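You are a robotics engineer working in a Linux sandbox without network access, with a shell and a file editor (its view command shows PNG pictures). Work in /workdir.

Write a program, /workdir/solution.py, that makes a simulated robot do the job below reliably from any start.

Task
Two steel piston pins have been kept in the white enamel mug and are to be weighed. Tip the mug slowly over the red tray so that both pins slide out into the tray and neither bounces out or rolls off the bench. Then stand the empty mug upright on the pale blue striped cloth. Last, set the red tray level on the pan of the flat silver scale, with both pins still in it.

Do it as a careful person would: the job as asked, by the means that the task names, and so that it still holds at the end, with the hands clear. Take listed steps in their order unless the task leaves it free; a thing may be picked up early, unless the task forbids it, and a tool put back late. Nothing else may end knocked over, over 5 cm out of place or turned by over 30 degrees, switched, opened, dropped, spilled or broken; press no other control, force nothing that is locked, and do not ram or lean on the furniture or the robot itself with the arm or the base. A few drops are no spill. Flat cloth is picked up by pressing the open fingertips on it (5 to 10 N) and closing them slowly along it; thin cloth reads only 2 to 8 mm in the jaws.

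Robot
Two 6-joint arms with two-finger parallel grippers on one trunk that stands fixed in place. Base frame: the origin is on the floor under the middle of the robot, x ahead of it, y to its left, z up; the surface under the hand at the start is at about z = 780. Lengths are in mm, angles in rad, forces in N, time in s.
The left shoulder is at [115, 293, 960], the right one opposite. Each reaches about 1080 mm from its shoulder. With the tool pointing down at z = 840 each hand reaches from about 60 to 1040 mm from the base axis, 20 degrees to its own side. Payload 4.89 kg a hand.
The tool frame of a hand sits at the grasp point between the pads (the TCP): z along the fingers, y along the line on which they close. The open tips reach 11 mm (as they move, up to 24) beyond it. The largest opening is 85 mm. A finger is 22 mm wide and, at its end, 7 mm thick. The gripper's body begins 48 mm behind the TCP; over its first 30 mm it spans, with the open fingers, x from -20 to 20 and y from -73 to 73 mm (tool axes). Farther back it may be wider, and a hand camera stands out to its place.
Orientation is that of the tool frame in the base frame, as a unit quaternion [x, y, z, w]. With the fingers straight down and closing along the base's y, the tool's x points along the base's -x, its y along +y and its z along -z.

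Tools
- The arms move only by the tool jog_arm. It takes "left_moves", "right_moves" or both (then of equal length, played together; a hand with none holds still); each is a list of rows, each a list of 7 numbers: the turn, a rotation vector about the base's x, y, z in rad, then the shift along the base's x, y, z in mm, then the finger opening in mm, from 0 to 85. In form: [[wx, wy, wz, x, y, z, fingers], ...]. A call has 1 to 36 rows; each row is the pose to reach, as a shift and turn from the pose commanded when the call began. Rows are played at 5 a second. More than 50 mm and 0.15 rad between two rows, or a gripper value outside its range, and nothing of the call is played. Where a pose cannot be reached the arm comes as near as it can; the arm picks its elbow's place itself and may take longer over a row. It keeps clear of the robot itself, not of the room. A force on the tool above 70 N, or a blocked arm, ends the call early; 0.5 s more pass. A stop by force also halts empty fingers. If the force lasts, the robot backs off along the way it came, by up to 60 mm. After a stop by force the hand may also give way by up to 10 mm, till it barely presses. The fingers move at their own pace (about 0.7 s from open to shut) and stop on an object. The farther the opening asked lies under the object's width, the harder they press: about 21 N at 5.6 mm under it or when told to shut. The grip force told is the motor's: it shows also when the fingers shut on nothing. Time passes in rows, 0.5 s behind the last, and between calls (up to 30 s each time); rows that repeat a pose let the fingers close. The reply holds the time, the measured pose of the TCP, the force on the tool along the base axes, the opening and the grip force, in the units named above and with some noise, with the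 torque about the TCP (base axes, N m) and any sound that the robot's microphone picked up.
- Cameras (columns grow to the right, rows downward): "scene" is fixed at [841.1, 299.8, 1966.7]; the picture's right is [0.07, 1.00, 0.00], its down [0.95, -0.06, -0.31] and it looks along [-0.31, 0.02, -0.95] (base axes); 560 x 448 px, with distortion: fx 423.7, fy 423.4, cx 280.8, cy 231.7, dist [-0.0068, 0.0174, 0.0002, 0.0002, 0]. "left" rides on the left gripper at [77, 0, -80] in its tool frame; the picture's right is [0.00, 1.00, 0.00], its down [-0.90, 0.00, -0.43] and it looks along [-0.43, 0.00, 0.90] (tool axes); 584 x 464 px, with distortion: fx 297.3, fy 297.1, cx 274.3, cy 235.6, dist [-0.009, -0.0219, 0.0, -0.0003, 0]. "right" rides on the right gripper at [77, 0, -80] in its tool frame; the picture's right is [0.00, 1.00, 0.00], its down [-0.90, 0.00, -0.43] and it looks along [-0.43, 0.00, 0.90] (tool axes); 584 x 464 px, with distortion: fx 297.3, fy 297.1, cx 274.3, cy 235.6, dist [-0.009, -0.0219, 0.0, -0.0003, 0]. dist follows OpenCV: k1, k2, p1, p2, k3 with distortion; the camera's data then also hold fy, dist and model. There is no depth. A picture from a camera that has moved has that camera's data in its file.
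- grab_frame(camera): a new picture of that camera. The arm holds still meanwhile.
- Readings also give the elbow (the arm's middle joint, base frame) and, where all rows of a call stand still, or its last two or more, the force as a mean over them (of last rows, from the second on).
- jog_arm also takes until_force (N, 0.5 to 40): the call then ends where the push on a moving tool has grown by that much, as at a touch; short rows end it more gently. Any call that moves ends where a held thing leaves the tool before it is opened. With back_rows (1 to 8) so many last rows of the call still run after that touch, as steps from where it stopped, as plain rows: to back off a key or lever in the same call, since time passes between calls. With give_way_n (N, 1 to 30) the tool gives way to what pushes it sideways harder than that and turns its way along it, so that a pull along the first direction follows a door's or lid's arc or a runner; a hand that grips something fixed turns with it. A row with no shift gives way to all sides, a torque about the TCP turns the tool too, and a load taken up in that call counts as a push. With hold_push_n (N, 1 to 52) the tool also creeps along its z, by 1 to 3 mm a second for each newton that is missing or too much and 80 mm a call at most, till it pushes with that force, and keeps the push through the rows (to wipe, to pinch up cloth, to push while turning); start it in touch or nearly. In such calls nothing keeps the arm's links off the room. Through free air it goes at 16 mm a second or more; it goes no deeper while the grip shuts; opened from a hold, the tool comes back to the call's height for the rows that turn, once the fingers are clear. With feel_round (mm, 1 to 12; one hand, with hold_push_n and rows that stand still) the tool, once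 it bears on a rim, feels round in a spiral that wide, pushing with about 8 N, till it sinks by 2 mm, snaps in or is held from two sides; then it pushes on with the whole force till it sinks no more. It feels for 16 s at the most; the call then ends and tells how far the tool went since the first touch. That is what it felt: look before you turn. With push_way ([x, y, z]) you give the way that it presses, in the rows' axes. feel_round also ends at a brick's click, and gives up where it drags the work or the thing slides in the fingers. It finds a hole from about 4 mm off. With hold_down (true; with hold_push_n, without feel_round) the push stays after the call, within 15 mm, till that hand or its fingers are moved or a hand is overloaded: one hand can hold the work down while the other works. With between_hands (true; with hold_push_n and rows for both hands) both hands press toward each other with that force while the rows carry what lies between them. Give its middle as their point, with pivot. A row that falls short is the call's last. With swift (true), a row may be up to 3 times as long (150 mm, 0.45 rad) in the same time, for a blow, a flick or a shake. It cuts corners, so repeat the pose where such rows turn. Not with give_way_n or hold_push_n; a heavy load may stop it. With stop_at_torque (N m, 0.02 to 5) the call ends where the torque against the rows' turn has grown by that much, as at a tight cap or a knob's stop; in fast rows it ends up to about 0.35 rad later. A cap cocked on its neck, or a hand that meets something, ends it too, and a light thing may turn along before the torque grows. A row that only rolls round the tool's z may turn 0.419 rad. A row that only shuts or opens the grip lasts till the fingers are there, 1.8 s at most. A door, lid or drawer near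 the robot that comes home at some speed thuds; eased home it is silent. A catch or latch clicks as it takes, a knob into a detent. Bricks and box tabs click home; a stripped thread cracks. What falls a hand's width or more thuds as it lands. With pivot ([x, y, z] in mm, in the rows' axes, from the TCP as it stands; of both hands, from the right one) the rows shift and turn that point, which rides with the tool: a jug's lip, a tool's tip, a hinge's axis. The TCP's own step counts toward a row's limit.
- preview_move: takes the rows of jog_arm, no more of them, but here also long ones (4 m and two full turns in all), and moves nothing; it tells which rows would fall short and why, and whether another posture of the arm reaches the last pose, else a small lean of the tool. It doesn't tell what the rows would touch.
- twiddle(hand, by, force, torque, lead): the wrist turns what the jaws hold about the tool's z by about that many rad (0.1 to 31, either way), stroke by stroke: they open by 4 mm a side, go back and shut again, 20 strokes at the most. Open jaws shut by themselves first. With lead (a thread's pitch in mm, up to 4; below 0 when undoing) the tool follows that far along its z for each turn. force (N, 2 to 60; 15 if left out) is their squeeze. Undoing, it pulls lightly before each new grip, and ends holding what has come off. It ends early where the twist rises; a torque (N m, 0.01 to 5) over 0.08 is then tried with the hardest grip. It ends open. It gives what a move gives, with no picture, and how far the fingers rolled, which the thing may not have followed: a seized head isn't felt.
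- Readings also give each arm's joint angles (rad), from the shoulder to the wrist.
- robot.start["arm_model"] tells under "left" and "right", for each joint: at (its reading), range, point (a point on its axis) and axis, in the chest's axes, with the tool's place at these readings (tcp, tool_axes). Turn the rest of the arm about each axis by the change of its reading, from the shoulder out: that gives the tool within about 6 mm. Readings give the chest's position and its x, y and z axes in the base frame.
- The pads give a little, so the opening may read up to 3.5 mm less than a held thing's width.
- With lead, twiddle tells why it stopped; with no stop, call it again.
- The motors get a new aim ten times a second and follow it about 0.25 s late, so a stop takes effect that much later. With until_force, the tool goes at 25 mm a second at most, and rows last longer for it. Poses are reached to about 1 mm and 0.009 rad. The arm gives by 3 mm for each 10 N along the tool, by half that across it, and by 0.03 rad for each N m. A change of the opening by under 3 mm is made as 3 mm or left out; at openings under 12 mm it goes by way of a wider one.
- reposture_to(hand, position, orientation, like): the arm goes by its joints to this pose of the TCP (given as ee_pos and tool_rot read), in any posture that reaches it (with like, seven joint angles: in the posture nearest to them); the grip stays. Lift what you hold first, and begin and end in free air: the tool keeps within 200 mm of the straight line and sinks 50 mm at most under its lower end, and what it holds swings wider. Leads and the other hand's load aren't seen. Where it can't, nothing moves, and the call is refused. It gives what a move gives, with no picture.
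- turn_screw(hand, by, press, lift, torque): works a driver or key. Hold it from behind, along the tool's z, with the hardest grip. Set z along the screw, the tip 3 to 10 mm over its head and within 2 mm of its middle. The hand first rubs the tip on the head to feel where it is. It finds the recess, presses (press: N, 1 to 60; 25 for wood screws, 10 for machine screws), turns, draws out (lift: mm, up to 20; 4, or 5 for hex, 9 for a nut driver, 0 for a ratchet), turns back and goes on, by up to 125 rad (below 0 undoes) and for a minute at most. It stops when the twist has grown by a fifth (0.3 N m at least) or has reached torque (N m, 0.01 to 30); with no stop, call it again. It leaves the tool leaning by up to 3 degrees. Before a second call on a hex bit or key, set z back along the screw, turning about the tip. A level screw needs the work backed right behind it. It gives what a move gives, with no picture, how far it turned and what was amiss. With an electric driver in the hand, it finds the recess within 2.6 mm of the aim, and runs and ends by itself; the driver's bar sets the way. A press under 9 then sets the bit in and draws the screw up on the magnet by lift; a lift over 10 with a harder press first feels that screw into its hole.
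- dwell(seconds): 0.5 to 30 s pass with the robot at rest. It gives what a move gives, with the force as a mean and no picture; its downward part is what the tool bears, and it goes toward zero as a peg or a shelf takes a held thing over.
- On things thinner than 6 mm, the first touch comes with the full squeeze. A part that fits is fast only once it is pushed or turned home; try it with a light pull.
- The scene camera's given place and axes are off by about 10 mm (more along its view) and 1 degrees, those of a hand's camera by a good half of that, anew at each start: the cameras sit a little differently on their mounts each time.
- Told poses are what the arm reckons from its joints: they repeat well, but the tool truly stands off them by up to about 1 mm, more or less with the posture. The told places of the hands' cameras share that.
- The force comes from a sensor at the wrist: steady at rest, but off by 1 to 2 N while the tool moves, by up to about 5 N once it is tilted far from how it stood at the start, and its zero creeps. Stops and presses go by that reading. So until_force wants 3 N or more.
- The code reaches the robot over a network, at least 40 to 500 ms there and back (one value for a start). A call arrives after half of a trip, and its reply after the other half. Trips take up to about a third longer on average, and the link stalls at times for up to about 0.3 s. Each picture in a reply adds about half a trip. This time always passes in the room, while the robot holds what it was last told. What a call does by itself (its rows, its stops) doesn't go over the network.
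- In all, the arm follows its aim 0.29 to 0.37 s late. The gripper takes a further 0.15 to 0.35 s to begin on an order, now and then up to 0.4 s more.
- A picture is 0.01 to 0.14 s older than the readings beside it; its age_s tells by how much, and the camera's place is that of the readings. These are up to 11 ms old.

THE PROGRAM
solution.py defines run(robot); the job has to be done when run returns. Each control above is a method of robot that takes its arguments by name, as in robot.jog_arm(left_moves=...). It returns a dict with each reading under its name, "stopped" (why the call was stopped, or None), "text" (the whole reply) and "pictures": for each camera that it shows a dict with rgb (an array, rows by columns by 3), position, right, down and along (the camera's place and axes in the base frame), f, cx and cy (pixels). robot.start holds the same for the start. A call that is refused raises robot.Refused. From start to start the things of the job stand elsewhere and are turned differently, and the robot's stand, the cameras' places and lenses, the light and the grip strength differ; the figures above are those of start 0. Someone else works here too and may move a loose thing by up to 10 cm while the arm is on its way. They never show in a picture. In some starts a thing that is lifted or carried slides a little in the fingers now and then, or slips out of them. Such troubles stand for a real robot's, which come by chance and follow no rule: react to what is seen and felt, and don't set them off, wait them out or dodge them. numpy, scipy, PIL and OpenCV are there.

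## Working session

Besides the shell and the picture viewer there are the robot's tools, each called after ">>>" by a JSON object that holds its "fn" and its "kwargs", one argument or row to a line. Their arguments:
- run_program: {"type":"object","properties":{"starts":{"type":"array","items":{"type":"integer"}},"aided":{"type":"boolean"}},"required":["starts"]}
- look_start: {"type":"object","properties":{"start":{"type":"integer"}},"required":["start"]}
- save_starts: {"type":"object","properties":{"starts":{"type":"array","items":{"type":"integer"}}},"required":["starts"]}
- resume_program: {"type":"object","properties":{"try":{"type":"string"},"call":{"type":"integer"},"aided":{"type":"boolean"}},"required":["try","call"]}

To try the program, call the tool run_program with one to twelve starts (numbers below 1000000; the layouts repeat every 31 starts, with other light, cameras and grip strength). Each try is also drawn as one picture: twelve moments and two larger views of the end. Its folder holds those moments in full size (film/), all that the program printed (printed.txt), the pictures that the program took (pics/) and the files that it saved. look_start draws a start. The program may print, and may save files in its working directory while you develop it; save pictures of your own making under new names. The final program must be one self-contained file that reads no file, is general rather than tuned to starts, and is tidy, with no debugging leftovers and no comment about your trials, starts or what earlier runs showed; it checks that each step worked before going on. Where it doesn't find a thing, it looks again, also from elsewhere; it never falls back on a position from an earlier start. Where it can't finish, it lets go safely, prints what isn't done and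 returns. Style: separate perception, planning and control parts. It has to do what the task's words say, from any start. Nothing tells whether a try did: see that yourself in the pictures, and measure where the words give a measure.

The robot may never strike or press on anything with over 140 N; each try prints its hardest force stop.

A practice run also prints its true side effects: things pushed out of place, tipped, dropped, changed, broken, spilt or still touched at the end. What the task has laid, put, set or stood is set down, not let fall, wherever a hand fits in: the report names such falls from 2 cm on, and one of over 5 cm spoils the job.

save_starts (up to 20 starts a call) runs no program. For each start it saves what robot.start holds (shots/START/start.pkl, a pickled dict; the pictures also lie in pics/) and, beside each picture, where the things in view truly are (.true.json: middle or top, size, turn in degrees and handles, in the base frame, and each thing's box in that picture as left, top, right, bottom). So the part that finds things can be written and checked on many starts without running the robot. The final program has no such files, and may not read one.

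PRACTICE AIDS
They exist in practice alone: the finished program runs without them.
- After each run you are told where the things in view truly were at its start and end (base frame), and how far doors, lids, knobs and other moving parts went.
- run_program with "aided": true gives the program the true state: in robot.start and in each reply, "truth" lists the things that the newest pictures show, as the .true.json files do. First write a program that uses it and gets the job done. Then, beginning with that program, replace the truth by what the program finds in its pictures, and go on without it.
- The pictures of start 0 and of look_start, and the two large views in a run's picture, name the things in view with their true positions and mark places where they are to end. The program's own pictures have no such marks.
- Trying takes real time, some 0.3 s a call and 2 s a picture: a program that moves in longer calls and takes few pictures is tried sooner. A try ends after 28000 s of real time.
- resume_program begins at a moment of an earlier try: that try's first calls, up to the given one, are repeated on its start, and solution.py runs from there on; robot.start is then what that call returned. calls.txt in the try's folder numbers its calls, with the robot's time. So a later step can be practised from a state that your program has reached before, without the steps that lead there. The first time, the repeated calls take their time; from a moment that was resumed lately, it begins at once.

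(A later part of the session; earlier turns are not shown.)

>>> {"fn": "run_program", "kwargs": {
  "starts": [41,42,43,44,45,46,47,48,49,50]
}}

```text
start 41: the program ran to its end; ended at 240 s after 112 calls; force stops 0; side effects: mug tipped; picture: runs/018_start41/film.png
truly, at the start (base frame, mm): enamel mug middle [340.0, 375.0, 820.0], turned -90.0 degrees; red reject tray middle [311.0, 822.0, 802.0], turned -25.0 degrees; steel piston pin middle [324.0, 390.0, 817.0], turned -90.0 degrees; steel piston pin middle [356.0, 390.0, 817.0], turned -90.0 degrees; cotton rag middle [363.0, 148.0, 781.0], its own corners [[256.0, 245.0, 781.0], [264.0, 47.0, 781.0], [463.0, 55.0, 781.0], [455.0, 252.0, 781.0]], 100% lying open; bench scale pan top [818.0, 375.0, 798.0], turned -90.0 degrees; red stop knob middle [538.0, 509.0, 852.0], slid to 0.0 (shut 0.0, open 7.0); extractor switch middle [535.0, 442.0, 834.0], turned to 40.0 degrees (shut -40.0, open 40.0); green start button middle [538.0, 575.0, 826.0], slid to -0.0 (shut 0.0, open 2.0); grade dial middle [535.0, 378.0, 834.0], turned to -45.0 degrees (shut -45.0, open 45.0); blue reset button middle [538.0, 319.0, 826.0], slid to -0.0 (shut 0.0, open 2.0); small cleaning brush middle [640.0, 350.0, 797.0], turned -90.0 degrees
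truly, at the end (base frame, mm): enamel mug middle [483.0, 648.0, 815.0], turned -27.0 degrees; red reject tray middle [311.0, 822.0, 802.0], turned -25.0 degrees; steel piston pin middle [320.0, 813.0, 797.0], turned -128.0 degrees; steel piston pin middle [358.0, 844.0, 797.0], turned -130.0 degrees; cotton rag middle [363.0, 148.0, 781.0], its own corners [[256.0, 245.0, 781.0], [264.0, 47.0, 781.0], [463.0, 55.0, 781.0], [455.0, 252.0, 781.0]], 100% lying open; bench scale pan top [818.0, 375.0, 798.0], turned -90.0 degrees; dark piston middle [780.0, 836.0, 822.0], turned 1.0 degrees; dark piston middle [657.0, 813.0, 822.0], turned 28.0 degrees; dark piston middle [684.0, 934.0, 822.0], turned -75.0 degrees; big silver piston middle [883.0, 702.0, 828.0], turned -124.0 degrees; silver piston middle [783.0, 660.0, 821.0], turned -30.0 degrees; mobile phone middle [949.0, 846.0, 788.0], turned -74.0 degrees; dark piston middle [657.0, 1028.0, 822.0], turned -20.0 degrees; black case lid middle [905.0, 1018.0, 810.0], turned -90.0 degrees; orange bottle lid middle [970.0, 660.0, 915.0], turned 94.0 degrees; black round case middle [905.0, 1018.0, 798.0], turned -90.0 degrees
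truly, parts that move: red stop knob slides from 0 (shut) to 7 (open) mm: 0 at the start, 0 to 0 on the way, 0 at the end; extractor switch turns from -40 (shut) to 40 (open) degrees: 40 at the start, 40 to 40 on the way, 40 at the end; green start button slides from 0 (shut) to 2 (open) mm: -0 at the start, -0 to -0 on the way, -0 at the end; grade dial turns from -45 (shut) to 45 (open) degrees: -45 at the start, -45 to -45 on the way, -45 at the end; blue reset button slides from 0 (shut) to 2 (open) mm: -0 at the start, -0 to -0 on the way, -0 at the end; bench scale tare button slides from 0 (shut) to 2 (open) mm: -0 at the start, -0 to -0 on the way, -0 at the end; gauge plunger slides from 0 (shut) to 10 (open) mm: -0 at the start, -0 to -0 on the way, -0 at the end; gauge needle turns from 0 (shut) to 342 (open) degrees: -0 at the start, -0 to -0 on the way, -0 at the end
104 Setback: stopped in row 6 (left hand): the held thing left the tool; the commanded pose is now the measured one.
190 Setback: the mug has left its place.
196 While letting go: the hand fell short of its aim.
200 While letting go: the hand fell short of its aim.
204 Setback: the mug was not found.
213 Setback: the mug was not found.
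222 Setback: the mug was not found.
231 Setback: the mug was not found.
240 Not done: standing the mug on the cloth; setting the tray on the scale.

start 42: the program ran to its end; ended at 194 s after 78 calls; force stops 0; side effects: none; picture: runs/018_start42/film.png
truly, at the start (base frame, mm): enamel mug middle [390.0, 375.0, 820.0], turned -90.0 degrees; red reject tray middle [430.0, 698.0, 802.0], turned 77.0 degrees; steel piston pin middle [374.0, 390.0, 817.0], turned -90.0 degrees; steel piston pin middle [406.0, 390.0, 817.0], turned -90.0 degrees; cotton rag middle [413.0, 148.0, 781.0], its own corners [[306.0, 245.0, 781.0], [314.0, 47.0, 781.0], [513.0, 55.0, 781.0], [505.0, 252.0, 781.0]], 100% lying open; bench scale pan top [868.0, 375.0, 798.0], turned -90.0 degrees; red stop knob middle [588.0, 509.0, 852.0], slid to 0.0 (shut 0.0, open 7.0); extractor switch middle [585.0, 442.0, 834.0], turned to 40.0 degrees (shut -40.0, open 40.0); grade dial middle [585.0, 378.0, 834.0], turned to -45.0 degrees (shut -45.0, open 45.0); green start button middle [588.0, 575.0, 826.0], slid to -0.0 (shut 0.0, open 2.0); blue reset button middle [588.0, 319.0, 826.0], slid to -0.0 (shut 0.0, open 2.0); white lot card middle [605.0, -10.0, 781.0], turned -87.0 degrees; ink pad middle [650.0, 160.0, 788.0], turned -90.0 degrees
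truly, at the end (base frame, mm): enamel mug middle [416.0, 131.0, 821.0], turned -91.0 degrees; red reject tray middle [868.0, 375.0, 820.0], turned 90.0 degrees; steel piston pin middle [880.0, 342.0, 815.0], turned -180.0 degrees; steel piston pin middle [916.0, 346.0, 815.0], turned -180.0 degrees; cotton rag middle [413.0, 148.0, 781.0], its own corners [[306.0, 244.0, 781.0], [314.0, 47.0, 781.0], [513.0, 55.0, 781.0], [505.0, 252.0, 781.0]], 100% lying open; bench scale pan top [868.0, 375.0, 798.0], turned -90.0 degrees; bench scale middle [850.0, 375.0, 789.0], turned -90.0 degrees; bench scale tare button middle [764.0, 320.0, 799.0], slid to -0.0 (shut 0.0, open 2.0); computer mouse middle [735.0, 550.0, 802.0], turned -78.0 degrees; small cleaning brush middle [690.0, 350.0, 797.0], turned -90.0 degrees; blue mouse mat middle [775.0, 593.0, 781.0], turned -78.0 degrees; orange bottle lid middle [1006.0, 674.0, 915.0], turned 90.0 degrees; silver piston middle [833.0, 660.0, 821.0], turned -30.0 degrees; dark piston middle [906.0, 172.0, 822.0], turned 135.0 degrees; dark piston middle [803.0, 172.0, 822.0], turned -90.0 degrees; rubber stamp middle [680.0, 259.0, 819.0], turned -90.0 degrees
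truly, parts that move: red stop knob slides from 0 (shut) to 7 (open) mm: 0 at the start, 0 to 0 on the way, 0 at the end; extractor switch turns from -40 (shut) to 40 (open) degrees: 40 at the start, 40 to 40 on the way, 40 at the end; grade dial turns from -45 (shut) to 45 (open) degrees: -45 at the start, -45 to -45 on the way, -45 at the end; green start button slides from 0 (shut) to 2 (open) mm: -0 at the start, -0 to -0 on the way, -0 at the end; blue reset button slides from 0 (shut) to 2 (open) mm: -0 at the start, -0 to -0 on the way, -0 at the end; bench scale tare button slides from 0 (shut) to 2 (open) mm: -0 at the start, -0 to -0 on the way, -0 at the end
193 Done.

start 43: the program ran to its end; ended at 225 s after 91 calls; force stops 0; side effects: none; picture: runs/018_start43/film.png
truly, at the start (base frame, mm): enamel mug middle [340.0, 275.0, 820.0], turned -90.0 degrees; red reject tray middle [356.0, 488.0, 802.0], turned -148.0 degrees; steel piston pin middle [324.0, 290.0, 817.0], turned -90.0 degrees; steel piston pin middle [356.0, 290.0, 817.0], turned -90.0 degrees; cotton rag middle [363.0, 48.0, 781.0], its own corners [[256.0, 145.0, 781.0], [264.0, -53.0, 781.0], [463.0, -45.0, 781.0], [455.0, 152.0, 781.0]], 100% lying open; bench scale pan top [818.0, 275.0, 798.0], turned -90.0 degrees; red stop knob middle [538.0, 409.0, 852.0], slid to 0.0 (shut 0.0, open 7.0); green start button middle [538.0, 475.0, 826.0], slid to -0.0 (shut 0.0, open 2.0); extractor switch middle [535.0, 342.0, 834.0], turned to 40.0 degrees (shut -40.0, open 40.0); grade dial middle [535.0, 278.0, 834.0], turned to -45.0 degrees (shut -45.0, open 45.0)
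truly, at the end (base frame, mm): enamel mug middle [360.0, 30.0, 821.0], turned -91.0 degrees; red reject tray middle [817.0, 276.0, 820.0], turned -90.0 degrees; steel piston pin middle [864.0, 289.0, 815.0], turned -180.0 degrees; steel piston pin middle [838.0, 275.0, 815.0], turned 0.0 degrees; cotton rag middle [363.0, 48.0, 781.0], its own corners [[256.0, 144.0, 781.0], [264.0, -53.0, 781.0], [463.0, -46.0, 781.0], [455.0, 151.0, 781.0]], 100% lying open; bench scale pan top [818.0, 275.0, 798.0], turned -90.0 degrees; bench scale middle [800.0, 275.0, 789.0], turned -90.0 degrees; bench scale tare button middle [714.0, 220.0, 799.0], slid to -0.0 (shut 0.0, open 2.0); computer mouse middle [685.0, 450.0, 802.0], turned -78.0 degrees; small cleaning brush middle [640.0, 250.0, 797.0], turned -90.0 degrees; blue mouse mat middle [725.0, 493.0, 781.0], turned -78.0 degrees; orange bottle lid middle [956.0, 574.0, 915.0], turned 90.0 degrees; silver piston middle [783.0, 560.0, 821.0], turned -30.0 degrees; dark piston middle [856.0, 72.0, 822.0], turned 135.0 degrees; dark piston middle [753.0, 72.0, 822.0], turned -90.0 degrees; rubber stamp middle [630.0, 159.0, 819.0], turned -90.0 degrees
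truly, parts that move: red stop knob slides from 0 (shut) to 7 (open) mm: 0 at the start, 0 to 0 on the way, 0 at the end; green start button slides from 0 (shut) to 2 (open) mm: -0 at the start, -0 to -0 on the way, -0 at the end; extractor switch turns from -40 (shut) to 40 (open) degrees: 40 at the start, 40 to 40 on the way, 40 at the end; grade dial turns from -45 (shut) to 45 (open) degrees: -45 at the start, -45 to -45 on the way, -45 at the end; blue reset button slides from 0 (shut) to 2 (open) mm: -0 at the start, -0 to -0 on the way, -0 at the end; bench scale tare button slides from 0 (shut) to 2 (open) mm: -0 at the start, -0 to -0 on the way, -0 at the end
224 Done.

start 44: the program ran to its end; ended at 86 s after 41 calls; force stops 0; side effects: mug tipped; mug is still touched; picture: runs/018_start44/film.png
truly, at the start (base frame, mm): enamel mug middle [340.0, 325.0, 820.0], turned -90.0 degrees; red reject tray middle [342.0, 539.0, 802.0], turned 77.0 degrees; steel piston pin middle [324.0, 340.0, 817.0], turned -90.0 degrees; steel piston pin middle [356.0, 340.0, 817.0], turned -90.0 degrees; cotton rag middle [363.0, 98.0, 781.0], its own corners [[256.0, 195.0, 781.0], [264.0, -3.0, 781.0], [463.0, 5.0, 781.0], [455.0, 202.0, 781.0]], 100% lying open; bench scale pan top [818.0, 325.0, 798.0], turned -90.0 degrees; red stop knob middle [538.0, 459.0, 852.0], slid to 0.0 (shut 0.0, open 7.0); green start button middle [538.0, 525.0, 826.0], slid to -0.0 (shut 0.0, open 2.0); extractor switch middle [535.0, 392.0, 834.0], turned to 40.0 degrees (shut -40.0, open 40.0); grade dial middle [535.0, 328.0, 834.0], turned to -45.0 degrees (shut -45.0, open 45.0); blue reset button middle [538.0, 269.0, 826.0], slid to -0.0 (shut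 0.0, open 2.0)
truly, at the end (base frame, mm): enamel mug middle [350.0, 593.0, 871.0], turned 109.0 degrees; red reject tray middle [343.0, 539.0, 802.0], turned 77.0 degrees; steel piston pin middle [351.0, 535.0, 797.0], turned 167.0 degrees; steel piston pin middle [382.0, 525.0, 797.0], turned 156.0 degrees; cotton rag middle [363.0, 98.0, 781.0], its own corners [[256.0, 195.0, 781.0], [264.0, -3.0, 781.0], [463.0, 5.0, 781.0], [455.0, 202.0, 781.0]], 100% lying open; bench scale pan top [818.0, 325.0, 798.0], turned -90.0 degrees; green start button middle [538.0, 525.0, 826.0], slid to -0.0 (shut 0.0, open 2.0); red stop knob middle [538.0, 459.0, 852.0], slid to 0.0 (shut 0.0, open 7.0); extractor switch middle [535.0, 392.0, 834.0], turned to 40.0 degrees (shut -40.0, open 40.0); grade dial middle [535.0, 328.0, 834.0], turned to -45.0 degrees (shut -45.0, open 45.0); computer mouse middle [685.0, 500.0, 802.0], turned -78.0 degrees; blue reset button middle [538.0, 269.0, 826.0], slid to -0.0 (shut 0.0, open 2.0); dark piston middle [657.0, 763.0, 822.0], turned 28.0 degrees; blue mouse mat middle [725.0, 543.0, 781.0], turned -78.0 degrees; small cleaning brush middle [640.0, 300.0, 797.0], turned -90.0 degrees; silver piston middle [783.0, 610.0, 821.0], turned -30.0 degrees
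truly, parts that move: red stop knob slides from 0 (shut) to 7 (open) mm: 0 at the start, 0 to 0 on the way, 0 at the end; green start button slides from 0 (shut) to 2 (open) mm: -0 at the start, -0 to -0 on the way, -0 at the end; extractor switch turns from -40 (shut) to 40 (open) degrees: 40 at the start, 40 to 40 on the way, 40 at the end; grade dial turns from -45 (shut) to 45 (open) degrees: -45 at the start, -45 to -45 on the way, -45 at the end; blue reset button slides from 0 (shut) to 2 (open) mm: -0 at the start, -0 to -0 on the way, -0 at the end; bench scale tare button slides from 0 (shut) to 2 (open) mm: -0 at the start, -0 to -0 on the way, -0 at the end
78 Setback: the hand fell short of its aim.
81 While letting go: the hand fell short of its aim.
84 While letting go: the hand fell short of its aim.
86 While letting go: the hand fell short of its aim.
86 Not done: tipping the pins into the tray; standing the mug on the cloth; setting the tray on the scale.

start 45: the program ran to its end; ended at 280 s after 117 calls; force stops 0; side effects: none; picture: runs/018_start45/film.png
truly, at the start (base frame, mm): enamel mug middle [390.0, 275.0, 820.0], turned -90.0 degrees; red reject tray middle [421.0, 767.0, 802.0], turned 129.0 degrees; steel piston pin middle [374.0, 290.0, 817.0], turned -90.0 degrees; steel piston pin middle [406.0, 290.0, 817.0], turned -90.0 degrees; cotton rag middle [413.0, 48.0, 781.0], its own corners [[306.0, 145.0, 781.0], [314.0, -53.0, 781.0], [513.0, -45.0, 781.0], [505.0, 152.0, 781.0]], 100% lying open; bench scale pan top [868.0, 275.0, 798.0], turned -90.0 degrees; green start button middle [588.0, 475.0, 826.0], slid to -0.0 (shut 0.0, open 2.0); red stop knob middle [588.0, 409.0, 852.0], slid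 to 0.0 (shut 0.0, open 7.0); extractor switch middle [585.0, 342.0, 834.0], turned to 40.0 degrees (shut -40.0, open 40.0); dark piston middle [707.0, 713.0, 822.0], turned 28.0 degrees; blue reset button middle [588.0, 219.0, 826.0], slid to -0.0 (shut 0.0, open 2.0); grade dial middle [585.0, 278.0, 834.0], turned to -45.0 degrees (shut -45.0, open 45.0)
truly, at the end (base frame, mm): enamel mug middle [413.0, 30.0, 821.0], turned -90.0 degrees; red reject tray middle [867.0, 275.0, 820.0], turned 90.0 degrees; steel piston pin middle [889.0, 239.0, 815.0], turned 0.0 degrees; steel piston pin middle [914.0, 255.0, 815.0], turned -180.0 degrees; cotton rag middle [413.0, 48.0, 781.0], its own corners [[306.0, 145.0, 781.0], [314.0, -53.0, 781.0], [513.0, -45.0, 781.0], [505.0, 152.0, 781.0]], 100% lying open; bench scale pan top [868.0, 275.0, 798.0], turned -90.0 degrees; bench scale middle [850.0, 275.0, 789.0], turned -90.0 degrees; bench scale tare button middle [764.0, 220.0, 799.0], slid to -0.0 (shut 0.0, open 2.0); computer mouse middle [735.0, 450.0, 802.0], turned -78.0 degrees; small cleaning brush middle [690.0, 250.0, 797.0], turned -90.0 degrees; blue mouse mat middle [775.0, 493.0, 781.0], turned -78.0 degrees; orange bottle lid middle [1006.0, 574.0, 915.0], turned 90.0 degrees; silver piston middle [833.0, 560.0, 821.0], turned -30.0 degrees; dark piston middle [906.0, 72.0, 822.0], turned 135.0 degrees; dark piston middle [803.0, 72.0, 822.0], turned -90.0 degrees; rubber stamp middle [680.0, 159.0, 819.0], turned -90.0 degrees
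truly, parts that move: green start button slides from 0 (shut) to 2 (open) mm: -0 at the start, -0 to -0 on the way, -0 at the end; red stop knob slides from 0 (shut) to 7 (open) mm: 0 at the start, 0 to 0 on the way, 0 at the end; extractor switch turns from -40 (shut) to 40 (open) degrees: 40 at the start, 40 to 40 on the way, 40 at the end; blue reset button slides from 0 (shut) to 2 (open) mm: -0 at the start, -0 to -0 on the way, -0 at the end; grade dial turns from -45 (shut) to 45 (open) degrees: -45 at the start, -45 to -45 on the way, -45 at the end; bench scale tare button slides from 0 (shut) to 2 (open) mm: -0 at the start, -0 to -0 on the way, -0 at the end
195 Setback: the tray has slid in the fingers.
280 Done.

start 46: the program ran to its end; ended at 175 s after 78 calls; force stops 0; side effects: none; picture: runs/018_start46/film.png
truly, at the start (base frame, mm): enamel mug middle [340.0, 325.0, 820.0], turned -90.0 degrees; red reject tray middle [329.0, 513.0, 802.0], turned -21.0 degrees; steel piston pin middle [324.0, 340.0, 817.0], turned -90.0 degrees; steel piston pin middle [356.0, 340.0, 817.0], turned -90.0 degrees; cotton rag middle [363.0, 98.0, 781.0], its own corners [[256.0, 195.0, 781.0], [264.0, -3.0, 781.0], [463.0, 5.0, 781.0], [455.0, 202.0, 781.0]], 100% lying open; bench scale pan top [818.0, 325.0, 798.0], turned -90.0 degrees; ink pad middle [600.0, 110.0, 788.0], turned -90.0 degrees; red stop knob middle [538.0, 459.0, 852.0], slid to 0.0 (shut 0.0, open 7.0); white lot card middle [555.0, -60.0, 781.0], turned -87.0 degrees; green start button middle [538.0, 525.0, 826.0], slid to -0.0 (shut 0.0, open 2.0); blue reset button middle [538.0, 269.0, 826.0], slid to -0.0 (shut 0.0, open 2.0); extractor switch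 middle [535.0, 393.0, 834.0], turned to 40.0 degrees (shut -40.0, open 40.0); rubber stamp middle [630.0, 209.0, 819.0], turned -90.0 degrees; gauge needle middle [696.0, -210.0, 903.0], turned to -0.0 degrees (shut 0.0, open 342.0); dark piston middle [753.0, 20.0, 822.0], turned -15.0 degrees; grade dial middle [535.0, 328.0, 834.0], turned to -45.0 degrees (shut -45.0, open 45.0)
truly, at the end (base frame, mm): enamel mug middle [365.0, 83.0, 821.0], turned -89.0 degrees; red reject tray middle [817.0, 325.0, 820.0], turned -90.0 degrees; steel piston pin middle [770.0, 295.0, 815.0], turned 0.0 degrees; steel piston pin middle [799.0, 317.0, 815.0], turned 13.0 degrees; cotton rag middle [363.0, 98.0, 781.0], its own corners [[256.0, 194.0, 781.0], [264.0, -3.0, 781.0], [463.0, 4.0, 781.0], [455.0, 201.0, 781.0]], 100% lying open; bench scale pan top [818.0, 325.0, 798.0], turned -90.0 degrees; bench scale middle [800.0, 325.0, 789.0], turned -90.0 degrees; bench scale tare button middle [714.0, 270.0, 799.0], slid to -0.0 (shut 0.0, open 2.0); computer mouse middle [685.0, 500.0, 802.0], turned -78.0 degrees; small cleaning brush middle [640.0, 300.0, 797.0], turned -90.0 degrees; blue mouse mat middle [725.0, 544.0, 781.0], turned -77.0 degrees; orange bottle lid middle [956.0, 624.0, 915.0], turned 90.0 degrees; silver piston middle [783.0, 610.0, 821.0], turned -30.0 degrees; dark piston middle [856.0, 122.0, 822.0], turned 135.0 degrees; dark piston middle [753.0, 122.0, 822.0], turned -90.0 degrees; rubber stamp middle [630.0, 209.0, 819.0], turned -90.0 degrees
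truly, parts that move: red stop knob slides from 0 (shut) to 7 (open) mm: 0 at the start, 0 to 0 on the way, 0 at the end; green start button slides from 0 (shut) to 2 (open) mm: -0 at the start, -0 to -0 on the way, -0 at the end; blue reset button slides from 0 (shut) to 2 (open) mm: -0 at the start, -0 to -0 on the way, -0 at the end; extractor switch turns from -40 (shut) to 40 (open) degrees: 40 at the start, 40 to 40 on the way, 40 at the end; gauge needle turns from 0 (shut) to 342 (open) degrees: -0 at the start, -0 to -0 on the way, -0 at the end; grade dial turns from -45 (shut) to 45 (open) degrees: -45 at the start, -45 to -45 on the way, -45 at the end; bench scale tare button slides from 0 (shut) to 2 (open) mm: -0 at the start, -0 to -0 on the way, -0 at the end
174 Done.

start 47: the program ran to its end; ended at 243 s after 114 calls; force stops 0; side effects: none; picture: runs/018_start47/film.png
truly, at the start (base frame, mm): enamel mug middle [340.0, 375.0, 820.0], turned -90.0 degrees; red reject tray middle [399.0, 792.0, 802.0], turned -136.0 degrees; steel piston pin middle [324.0, 390.0, 817.0], turned -90.0 degrees; steel piston pin middle [356.0, 390.0, 817.0], turned -90.0 degrees; cotton rag middle [363.0, 148.0, 781.0], its own corners [[256.0, 245.0, 781.0], [264.0, 47.0, 781.0], [463.0, 55.0, 781.0], [455.0, 252.0, 781.0]], 100% lying open; bench scale pan top [818.0, 375.0, 798.0], turned -90.0 degrees; red stop knob middle [538.0, 509.0, 852.0], slid to 0.0 (shut 0.0, open 7.0); extractor switch middle [535.0, 442.0, 834.0], turned to 40.0 degrees (shut -40.0, open 40.0); grade dial middle [535.0, 378.0, 834.0], turned to -45.0 degrees (shut -45.0, open 45.0); blue reset button middle [538.0, 319.0, 826.0], slid to -0.0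 (shut 0.0, open 2.0); green start button middle [538.0, 575.0, 826.0], slid to -0.0 (shut 0.0, open 2.0); small cleaning brush middle [640.0, 350.0, 797.0], turned -90.0 degrees; white lot card middle [555.0, -10.0, 781.0], turned -87.0 degrees
truly, at the end (base frame, mm): enamel mug middle [362.0, 126.0, 821.0], turned -101.0 degrees; red reject tray middle [818.0, 374.0, 820.0], turned -90.0 degrees; steel piston pin middle [840.0, 330.0, 815.0], turned 0.0 degrees; steel piston pin middle [866.0, 335.0, 815.0], turned 180.0 degrees; cotton rag middle [363.0, 148.0, 781.0], its own corners [[256.0, 245.0, 781.0], [264.0, 47.0, 781.0], [463.0, 55.0, 781.0], [455.0, 252.0, 781.0]], 100% lying open; bench scale pan top [818.0, 375.0, 798.0], turned -90.0 degrees; bench scale middle [800.0, 375.0, 789.0], turned -90.0 degrees; bench scale tare button middle [714.0, 320.0, 799.0], slid to -0.0 (shut 0.0, open 2.0); computer mouse middle [685.0, 550.0, 802.0], turned -78.0 degrees; small cleaning brush middle [640.0, 350.0, 797.0], turned -90.0 degrees; blue mouse mat middle [725.0, 593.0, 781.0], turned -78.0 degrees; orange bottle lid middle [956.0, 674.0, 915.0], turned 90.0 degrees; silver piston middle [783.0, 660.0, 821.0], turned -30.0 degrees; dark piston middle [856.0, 172.0, 822.0], turned 135.0 degrees; dark piston middle [753.0, 172.0, 822.0], turned -90.0 degrees; rubber stamp middle [630.0, 259.0, 819.0], turned -90.0 degrees
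truly, parts that move: red stop knob slides from 0 (shut) to 7 (open) mm: 0 at the start, 0 to 0 on the way, 0 at the end; extractor switch turns from -40 (shut) to 40 (open) degrees: 40 at the start, 40 to 40 on the way, 40 at the end; grade dial turns from -45 (shut) to 45 (open) degrees: -45 at the start, -45 to -45 on the way, -45 at the end; blue reset button slides from 0 (shut) to 2 (open) mm: -0 at the start, -0 to -0 on the way, -0 at the end; green start button slides from 0 (shut) to 2 (open) mm: -0 at the start, -0 to -0 on the way, -0 at the end; bench scale tare button slides from 0 (shut) to 2 (open) mm: -0 at the start, -0 to -0 on the way, -0 at the end
98 Setback: stopped in row 5 (left hand): the held thing left the tool; the commanded pose is now the measured one.
118 Setback: the mug has left its place.
242 Done.

start 48: the program ran to its end; ended at 186 s after 79 calls; force stops 0; side effects: none; picture: runs/018_start48/film.png
truly, at the start (base frame, mm): enamel mug middle [340.0, 325.0, 820.0], turned -90.0 degrees; red reject tray middle [318.0, 537.0, 802.0], turned -132.0 degrees; steel piston pin middle [324.0, 340.0, 817.0], turned -90.0 degrees; steel piston pin middle [356.0, 340.0, 817.0], turned -90.0 degrees; cotton rag middle [363.0, 98.0, 781.0], its own corners [[256.0, 195.0, 781.0], [264.0, -3.0, 781.0], [463.0, 5.0, 781.0], [455.0, 202.0, 781.0]], 100% lying open; bench scale pan top [818.0, 325.0, 798.0], turned -90.0 degrees; red stop knob middle [538.0, 459.0, 852.0], slid to 0.0 (shut 0.0, open 7.0); ink pad middle [600.0, 110.0, 788.0], turned -90.0 degrees; blue reset button middle [538.0, 269.0, 826.0], slid to -0.0 (shut 0.0, open 2.0); green start button middle [538.0, 525.0, 826.0], slid to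 -0.0 (shut 0.0, open 2.0); white lot card middle [555.0, -60.0, 781.0], turned -87.0 degrees; extractor switch middle [535.0, 392.0, 834.0], turned to 40.0 degrees (shut -40.0, open 40.0); rubber stamp middle [630.0, 209.0, 819.0], turned -90.0 degrees; grade dial middle [535.0, 328.0, 834.0], turned to -45.0 degrees (shut -45.0, open 45.0); dark piston middle [753.0, 20.0, 822.0], turned -15.0 degrees; dark piston middle [753.0, 122.0, 822.0], turned -90.0 degrees
truly, at the end (base frame, mm): enamel mug middle [364.0, 81.0, 821.0], turned -90.0 degrees; red reject tray middle [817.0, 327.0, 820.0], turned -90.0 degrees; steel piston pin middle [808.0, 341.0, 815.0], turned 9.0 degrees; steel piston pin middle [769.0, 353.0, 815.0], turned 0.0 degrees; cotton rag middle [363.0, 98.0, 781.0], its own corners [[256.0, 194.0, 781.0], [264.0, -3.0, 781.0], [463.0, 4.0, 781.0], [455.0, 201.0, 781.0]], 100% lying open; bench scale pan top [818.0, 325.0, 798.0], turned -90.0 degrees; bench scale middle [800.0, 325.0, 789.0], turned -90.0 degrees; bench scale tare button middle [714.0, 270.0, 799.0], slid to -0.0 (shut 0.0, open 2.0); computer mouse middle [685.0, 500.0, 802.0], turned -78.0 degrees; small cleaning brush middle [640.0, 300.0, 797.0], turned -90.0 degrees; blue mouse mat middle [725.0, 543.0, 781.0], turned -78.0 degrees; orange bottle lid middle [956.0, 624.0, 915.0], turned 90.0 degrees; silver piston middle [783.0, 610.0, 821.0], turned -30.0 degrees; dark piston middle [856.0, 122.0, 822.0], turned 135.0 degrees; dark piston middle [753.0, 122.0, 822.0], turned -90.0 degrees; rubber stamp middle [630.0, 209.0, 819.0], turned -90.0 degrees
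truly, parts that move: red stop knob slides from 0 (shut) to 7 (open) mm: 0 at the start, 0 to 0 on the way, 0 at the end; blue reset button slides from 0 (shut) to 2 (open) mm: -0 at the start, -0 to -0 on the way, -0 at the end; green start button slides from 0 (shut) to 2 (open) mm: -0 at the start, -0 to -0 on the way, -0 at the end; extractor switch turns from -40 (shut) to 40 (open) degrees: 40 at the start, 40 to 40 on the way, 40 at the end; grade dial turns from -45 (shut) to 45 (open) degrees: -45 at the start, -45 to -45 on the way, -45 at the end; gauge needle turns from 0 (shut) to 342 (open) degrees: -0 at the start, -0 to -0 on the way, -0 at the end; bench scale tare button slides from 0 (shut) to 2 (open) mm: -0 at the start, -0 to -0 on the way, -0 at the end
186 Done.

start 49: the program ran to its end; ended at 176 s after 79 calls; force stops 0; side effects: none; picture: runs/018_start49/film.png
truly, at the start (base frame, mm): enamel mug middle [340.0, 325.0, 820.0], turned -90.0 degrees; red reject tray middle [358.0, 782.0, 802.0], turned -127.0 degrees; steel piston pin middle [324.0, 340.0, 817.0], turned -90.0 degrees; steel piston pin middle [356.0, 340.0, 817.0], turned -90.0 degrees; cotton rag middle [363.0, 98.0, 781.0], its own corners [[256.0, 195.0, 781.0], [264.0, -3.0, 781.0], [463.0, 5.0, 781.0], [455.0, 202.0, 781.0]], 100% lying open; bench scale pan top [818.0, 325.0, 798.0], turned -90.0 degrees; red stop knob middle [538.0, 459.0, 852.0], slid to 0.0 (shut 0.0, open 7.0); green start button middle [538.0, 525.0, 826.0], slid to -0.0 (shut 0.0, open 2.0); extractor switch middle [535.0, 392.0, 834.0], turned to 40.0 degrees (shut -40.0, open 40.0); grade dial middle [535.0, 328.0, 834.0], turned to -45.0 degrees (shut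 -45.0, open 45.0); computer mouse middle [685.0, 500.0, 802.0], turned -78.0 degrees; dark piston middle [657.0, 763.0, 822.0], turned 28.0 degrees; ink pad middle [600.0, 110.0, 788.0], turned -90.0 degrees; white lot card middle [555.0, -60.0, 781.0], turned -87.0 degrees; blue reset button middle [538.0, 269.0, 826.0], slid to -0.0 (shut 0.0, open 2.0); blue mouse mat middle [725.0, 543.0, 781.0], turned -78.0 degrees
truly, at the end (base frame, mm): enamel mug middle [365.0, 80.0, 821.0], turned -90.0 degrees; red reject tray middle [817.0, 326.0, 820.0], turned -90.0 degrees; steel piston pin middle [834.0, 285.0, 815.0], turned -180.0 degrees; steel piston pin middle [865.0, 300.0, 815.0], turned -180.0 degrees; cotton rag middle [363.0, 97.0, 781.0], its own corners [[256.0, 194.0, 781.0], [264.0, -4.0, 781.0], [463.0, 4.0, 781.0], [455.0, 201.0, 781.0]], 100% lying open; bench scale pan top [818.0, 325.0, 798.0], turned -90.0 degrees; bench scale middle [800.0, 325.0, 789.0], turned -90.0 degrees; bench scale tare button middle [714.0, 270.0, 799.0], slid to -0.0 (shut 0.0, open 2.0); computer mouse middle [685.0, 500.0, 802.0], turned -78.0 degrees; small cleaning brush middle [640.0, 300.0, 797.0], turned -90.0 degrees; blue mouse mat middle [725.0, 543.0, 781.0], turned -78.0 degrees; orange bottle lid middle [956.0, 624.0, 915.0], turned 90.0 degrees; silver piston middle [783.0, 610.0, 821.0], turned -30.0 degrees; dark piston middle [856.0, 122.0, 822.0], turned 135.0 degrees; dark piston middle [753.0, 122.0, 822.0], turned -90.0 degrees; red stop knob middle [538.0, 459.0, 852.0], slid to 0.0 (shut 0.0, open 7.0)
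truly, parts that move: red stop knob slides from 0 (shut) to 7 (open) mm: 0 at the start, 0 to 0 on the way, 0 at the end; green start button slides from 0 (shut) to 2 (open) mm: -0 at the start, -0 to -0 on the way, -0 at the end; extractor switch turns from -40 (shut) to 40 (open) degrees: 40 at the start, 40 to 40 on the way, 40 at the end; grade dial turns from -45 (shut) to 45 (open) degrees: -45 at the start, -45 to -45 on the way, -45 at the end; blue reset button slides from 0 (shut) to 2 (open) mm: -0 at the start, -0 to -0 on the way, -0 at the end; bench scale tare button slides from 0 (shut) to 2 (open) mm: -0 at the start, -0 to -0 on the way, -0 at the end; gauge needle turns from 0 (shut) to 342 (open) degrees: -0 at the start, -0 to -0 on the way, -0 at the end
176 Done.

start 50: the program ran to its end; ended at 203 s after 80 calls; force stops 0; side effects: none; picture: runs/018_start50/film.png
truly, at the start (base frame, mm): enamel mug middle [390.0, 375.0, 820.0], turned -90.0 degrees; red reject tray middle [352.0, 819.0, 802.0], turned 4.0 degrees; steel piston pin middle [374.0, 390.0, 817.0], turned -90.0 degrees; steel piston pin middle [406.0, 390.0, 817.0], turned -90.0 degrees; cotton rag middle [413.0, 148.0, 781.0], its own corners [[306.0, 245.0, 781.0], [314.0, 47.0, 781.0], [513.0, 55.0, 781.0], [505.0, 252.0, 781.0]], 100% lying open; bench scale pan top [868.0, 375.0, 798.0], turned -90.0 degrees; white lot card middle [605.0, -10.0, 781.0], turned -87.0 degrees; red stop knob middle [588.0, 509.0, 852.0], slid to 0.0 (shut 0.0, open 7.0); ink pad middle [650.0, 160.0, 788.0], turned -90.0 degrees; extractor switch middle [585.0, 443.0, 834.0], turned to 40.0 degrees (shut -40.0, open 40.0); green start button middle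 [588.0, 575.0, 826.0], slid to -0.0 (shut 0.0, open 2.0); grade dial middle [585.0, 378.0, 834.0], turned to -45.0 degrees (shut -45.0, open 45.0); blue reset button middle [588.0, 319.0, 826.0], slid to -0.0 (shut 0.0, open 2.0); rubber stamp middle [680.0, 259.0, 819.0], turned -90.0 degrees; dark piston middle [803.0, 70.0, 822.0], turned -15.0 degrees; dark piston middle [803.0, -32.0, 822.0], turned 60.0 degrees
truly, at the end (base frame, mm): enamel mug middle [413.0, 130.0, 821.0], turned -90.0 degrees; red reject tray middle [867.0, 376.0, 820.0], turned 90.0 degrees; steel piston pin middle [819.0, 344.0, 815.0], turned 0.0 degrees; steel piston pin middle [847.0, 344.0, 815.0], turned 0.0 degrees; cotton rag middle [413.0, 148.0, 781.0], its own corners [[306.0, 245.0, 781.0], [314.0, 47.0, 781.0], [513.0, 55.0, 781.0], [505.0, 252.0, 781.0]], 100% lying open; bench scale pan top [868.0, 375.0, 798.0], turned -90.0 degrees; bench scale middle [850.0, 375.0, 789.0], turned -90.0 degrees; bench scale tare button middle [764.0, 320.0, 799.0], slid to -0.0 (shut 0.0, open 2.0); computer mouse middle [735.0, 550.0, 802.0], turned -78.0 degrees; small cleaning brush middle [690.0, 350.0, 797.0], turned -90.0 degrees; blue mouse mat middle [775.0, 594.0, 781.0], turned -77.0 degrees; orange bottle lid middle [1006.0, 674.0, 915.0], turned 90.0 degrees; silver piston middle [833.0, 660.0, 821.0], turned -30.0 degrees; dark piston middle [906.0, 172.0, 822.0], turned 135.0 degrees; dark piston middle [803.0, 172.0, 822.0], turned -90.0 degrees; rubber stamp middle [680.0, 259.0, 819.0], turned -90.0 degrees
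truly, parts that move: red stop knob slides from 0 (shut) to 7 (open) mm: 0 at the start, 0 to 0 on the way, 0 at the end; extractor switch turns from -40 (shut) to 40 (open) degrees: 40 at the start, 40 to 40 on the way, 40 at the end; green start button slides from 0 (shut) to 2 (open) mm: -0 at the start, -0 to -0 on the way, -0 at the end; grade dial turns from -45 (shut) to 45 (open) degrees: -45 at the start, -45 to -45 on the way, -45 at the end; blue reset button slides from 0 (shut) to 2 (open) mm: -0 at the start, -0 to -0 on the way, -0 at the end; bench scale tare button slides from 0 (shut) to 2 (open) mm: -0 at the start, -0 to -0 on the way, -0 at the end
202 Done.
```

```bash
cd /workdir && ls && cat dev/0_head.py && wc -l dev/*.py
```

```text
build.sh
dev
dev_old
pics
runs
shots
solution.py
start0
tools
view
"""Tip two piston pins from a mug into a tray, stand the mug on a cloth, set the tray on a scale.

The left hand does the work. Lengths are in mm and angles in degrees unless stated.
A tool pose is [x, y, z, heading, pitch, roll]: heading is the compass direction of the
camera side of the hand, and a positive pitch points the fingers toward that direction.
"""
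from dataclasses import dataclass, replace
from itertools import chain, product
from typing import Callable

import cv2
import numpy as np
from scipy.spatial.transform import Rotation

# ======================================================================================
# The things and their sizes
# ======================================================================================

BENCH = 780.0
CLUTTER_TOP = BENCH + 90.0

MUG_HEIGHT = 80.0
MUG_RADIUS = 40.0
MUG_RIM = 43.0
RIM_EDGE = 41.7
RIM_LEVEL = 77.4
HANDLE_HALF_WIDTH = 7.0
HANDLE_OUTLINE = np.array([[45, 70], [53, 73], [62, 71], [70, 64], [74, 52], [72, 41],
                           [65, 31], [54, 23], [42, 18]], float)

TRAY_HEIGHT = 45.0
TRAY_FLOOR = 4.0
TRAY_RIM = np.array([110.0, 65.0])
TRAY_FLANGE = np.array([113.2, 68.2])
TRAY_FOOT = np.array([103.0, 58.0])
TRAY_INSIDE = np.array([106.0, 61.0])
TRAY_WALL = 63.0

PIN_RADIUS = 13.0
PIN_LENGTH = 66.0
PIN_WEIGHT = 2.0
TRAY_WEIGHT = 1.3

CLOTH_HALF = 100.0
SCALE_HALF = np.array([110.0, 84.5])
SCALE_TOP = BENCH + 18.0
PAN_OFFSET = 18.0
TARE_BUTTON = np.array([-86.0, -55.0])

CAMERA_PLACE = np.array([77.0, 0.0, -80.0])
CAMERA_LEAN = 25.5

X, Y, Z = np.eye(3)


@dataclass
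class Thing:
    """Where a thing stands: its middle on the bench and the direction of its own x axis."""
    xy: np.ndarray
    yaw: float = 0.0

    def to_base(self, local):
        points = np.array(local, float)
        points[..., :2] = points[..., :2] @ turn(Z, self.yaw)[:2, :2].T + self.xy
        return points

    def to_local(self, points):
        return (np.asarray(points, float)[..., :2] - self.xy) @ turn(Z, self.yaw)[:2, :2]

    def distance(self, other):
        return float(np.linalg.norm(self.xy - other.xy))


@dataclass
class Pin(Thing):
    on_end: bool = False


@dataclass
class MugGrip:
    """The mug in the fingers. In the mug's frame z is its axis and x the hand's heading."""
    tcp: np.ndarray
    pitch: float
    handle: float


def turn(axis, degrees):
    x, y, z = axis
    cross = np.array([[0.0, -z, y], [z, 0.0, -x], [-y, x, 0.0]])
    angle = np.radians(degrees)
    return np.eye(3) + np.sin(angle) * cross + (1 - np.cos(angle)) * cross @ cross


def wrap(degrees, period=360.0):
    return (degrees + period / 2) % period - period / 2


def direction(degrees):
    angle = np.radians(degrees)
    return np.stack([np.cos(angle), np.sin(angle)], -1)


def bearing(vector):
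    return float(np.degrees(np.arctan2(vector[1], vector[0])))


def tool_axes(pose):
    return turn(Z, pose[3]) @ turn(Y, -pose[4]) @ turn(X, pose[5]) @ np.diag([1.0, -1.0, -1.0])


def pose_of(position, axes, heading):
    """The pose with these tool axes, its heading within half a turn of the given one."""
    yaw, pitch, roll = Rotation.from_matrix(axes @ np.diag([1.0, -1.0, -1.0])).as_euler("ZYX", degrees=True)
    return np.r_[position, heading + wrap(yaw - heading), -pitch, roll]


def turn_between(pose, other):
    """The rotation vector, in rad, that turns the tool from one pose into the other."""
    return Rotation.from_matrix(tool_axes(other) @ tool_axes(pose).T).as_rotvec()


def from_tool(points, pose):
    return points @ tool_axes(pose).T + pose[:3]


def shifted(pose, shift):
    return pose + np.r_[shift, 0, 0, 0]


def grid(*choices):
    return np.array(list(product(*choices)), float)


def circle(radius, z, count=24):
    return np.c_[radius * direction(np.arange(count) * 360.0 / count), np.full(count, z)]


def rounded_box(half, corner, z):
    """Points round a rectangle with rounded corners."""
    ends = np.array([[1, 1], [-1, 1], [-1, -1], [1, -1], [1, 1]]) * half
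    square = np.vstack([np.linspace(a, b, 20, endpoint=False) for a, b in zip(ends, ends[1:])])
    core = np.clip(square, corner - half, half - corner)
    outward = (square - core) / np.linalg.norm(square - core, axis=1)[:, None]
    return np.c_[core + corner * outward, np.full(len(core), z)]


def box_distance(points, half, corner=0.0):
    """Signed distance of plane points from a rectangle with rounded corners."""
    out = np.abs(points) - (half - corner)
    return np.linalg.norm(np.maximum(out, 0), axis=-1) + np.minimum(out.max(-1), 0) - corner


def gripper_parts(opening):
    """Convex parts of the gripper, as corner points in the tool frame."""
    gap = opening / 2
    tip = 11 + 13 * np.sqrt(max(1 - opening / 85, 0))
    parts = [grid((-20, 20), (-42, 42), (-78, -48))]
    for side in (-1, 1):
        parts.append(grid((-12, 12), (side * gap, side * (gap + 8)), (tip - 38, tip)))
        parts.append(np.vstack([
            grid((-20, 20), (side * gap, side * (gap + 24)), (tip - 34,)),
            grid((-20, 20), (side * 10, side * max(gap + 31, 62)), (-78, -48))]))
    return parts


def mug_parts(handle):
    """Body and handle of the mug, as points in the mug's frame."""
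    body = [circle(MUG_RADIUS, z) for z in (0, 19, 38, 57)] + [circle(MUG_RIM, z) for z in (76, 80)]
    strap = [[r, side * HANDLE_HALF_WIDTH, z] for r, z in HANDLE_OUTLINE for side in (-1, 1)]
    return [np.vstack(body), np.array(strap) @ turn(Z, handle).T]


def mug_in_tool(points, grip):
    return (points - grip.tcp) @ tool_axes([0, 0, 0, 0, grip.pitch, 0])


def held_mug_parts(grip, pose):
    return [from_tool(mug_in_tool(part, grip), pose) for part in mug_parts(grip.handle)]


def standing_mug_parts(mug):
    return [mug.to_base(part) + BENCH * Z for part in mug_parts(0)]


def tray_parts(tray, surface, margin):
    return [tray.to_base(np.vstack([rounded_box(TRAY_FLANGE + margin, 14, surface + TRAY_HEIGHT),
                                    rounded_box(TRAY_FOOT + margin, 8, surface)]))]
  187 dev/0_head.py
  414 dev/1_see.py
  349 dev/2_plan.py
  505 dev/3_act.py
   64 dev/9_debug.py
  111 dev/collect.py
   60 dev/kin.py
   22 dev/probe.py
 1712 total
```

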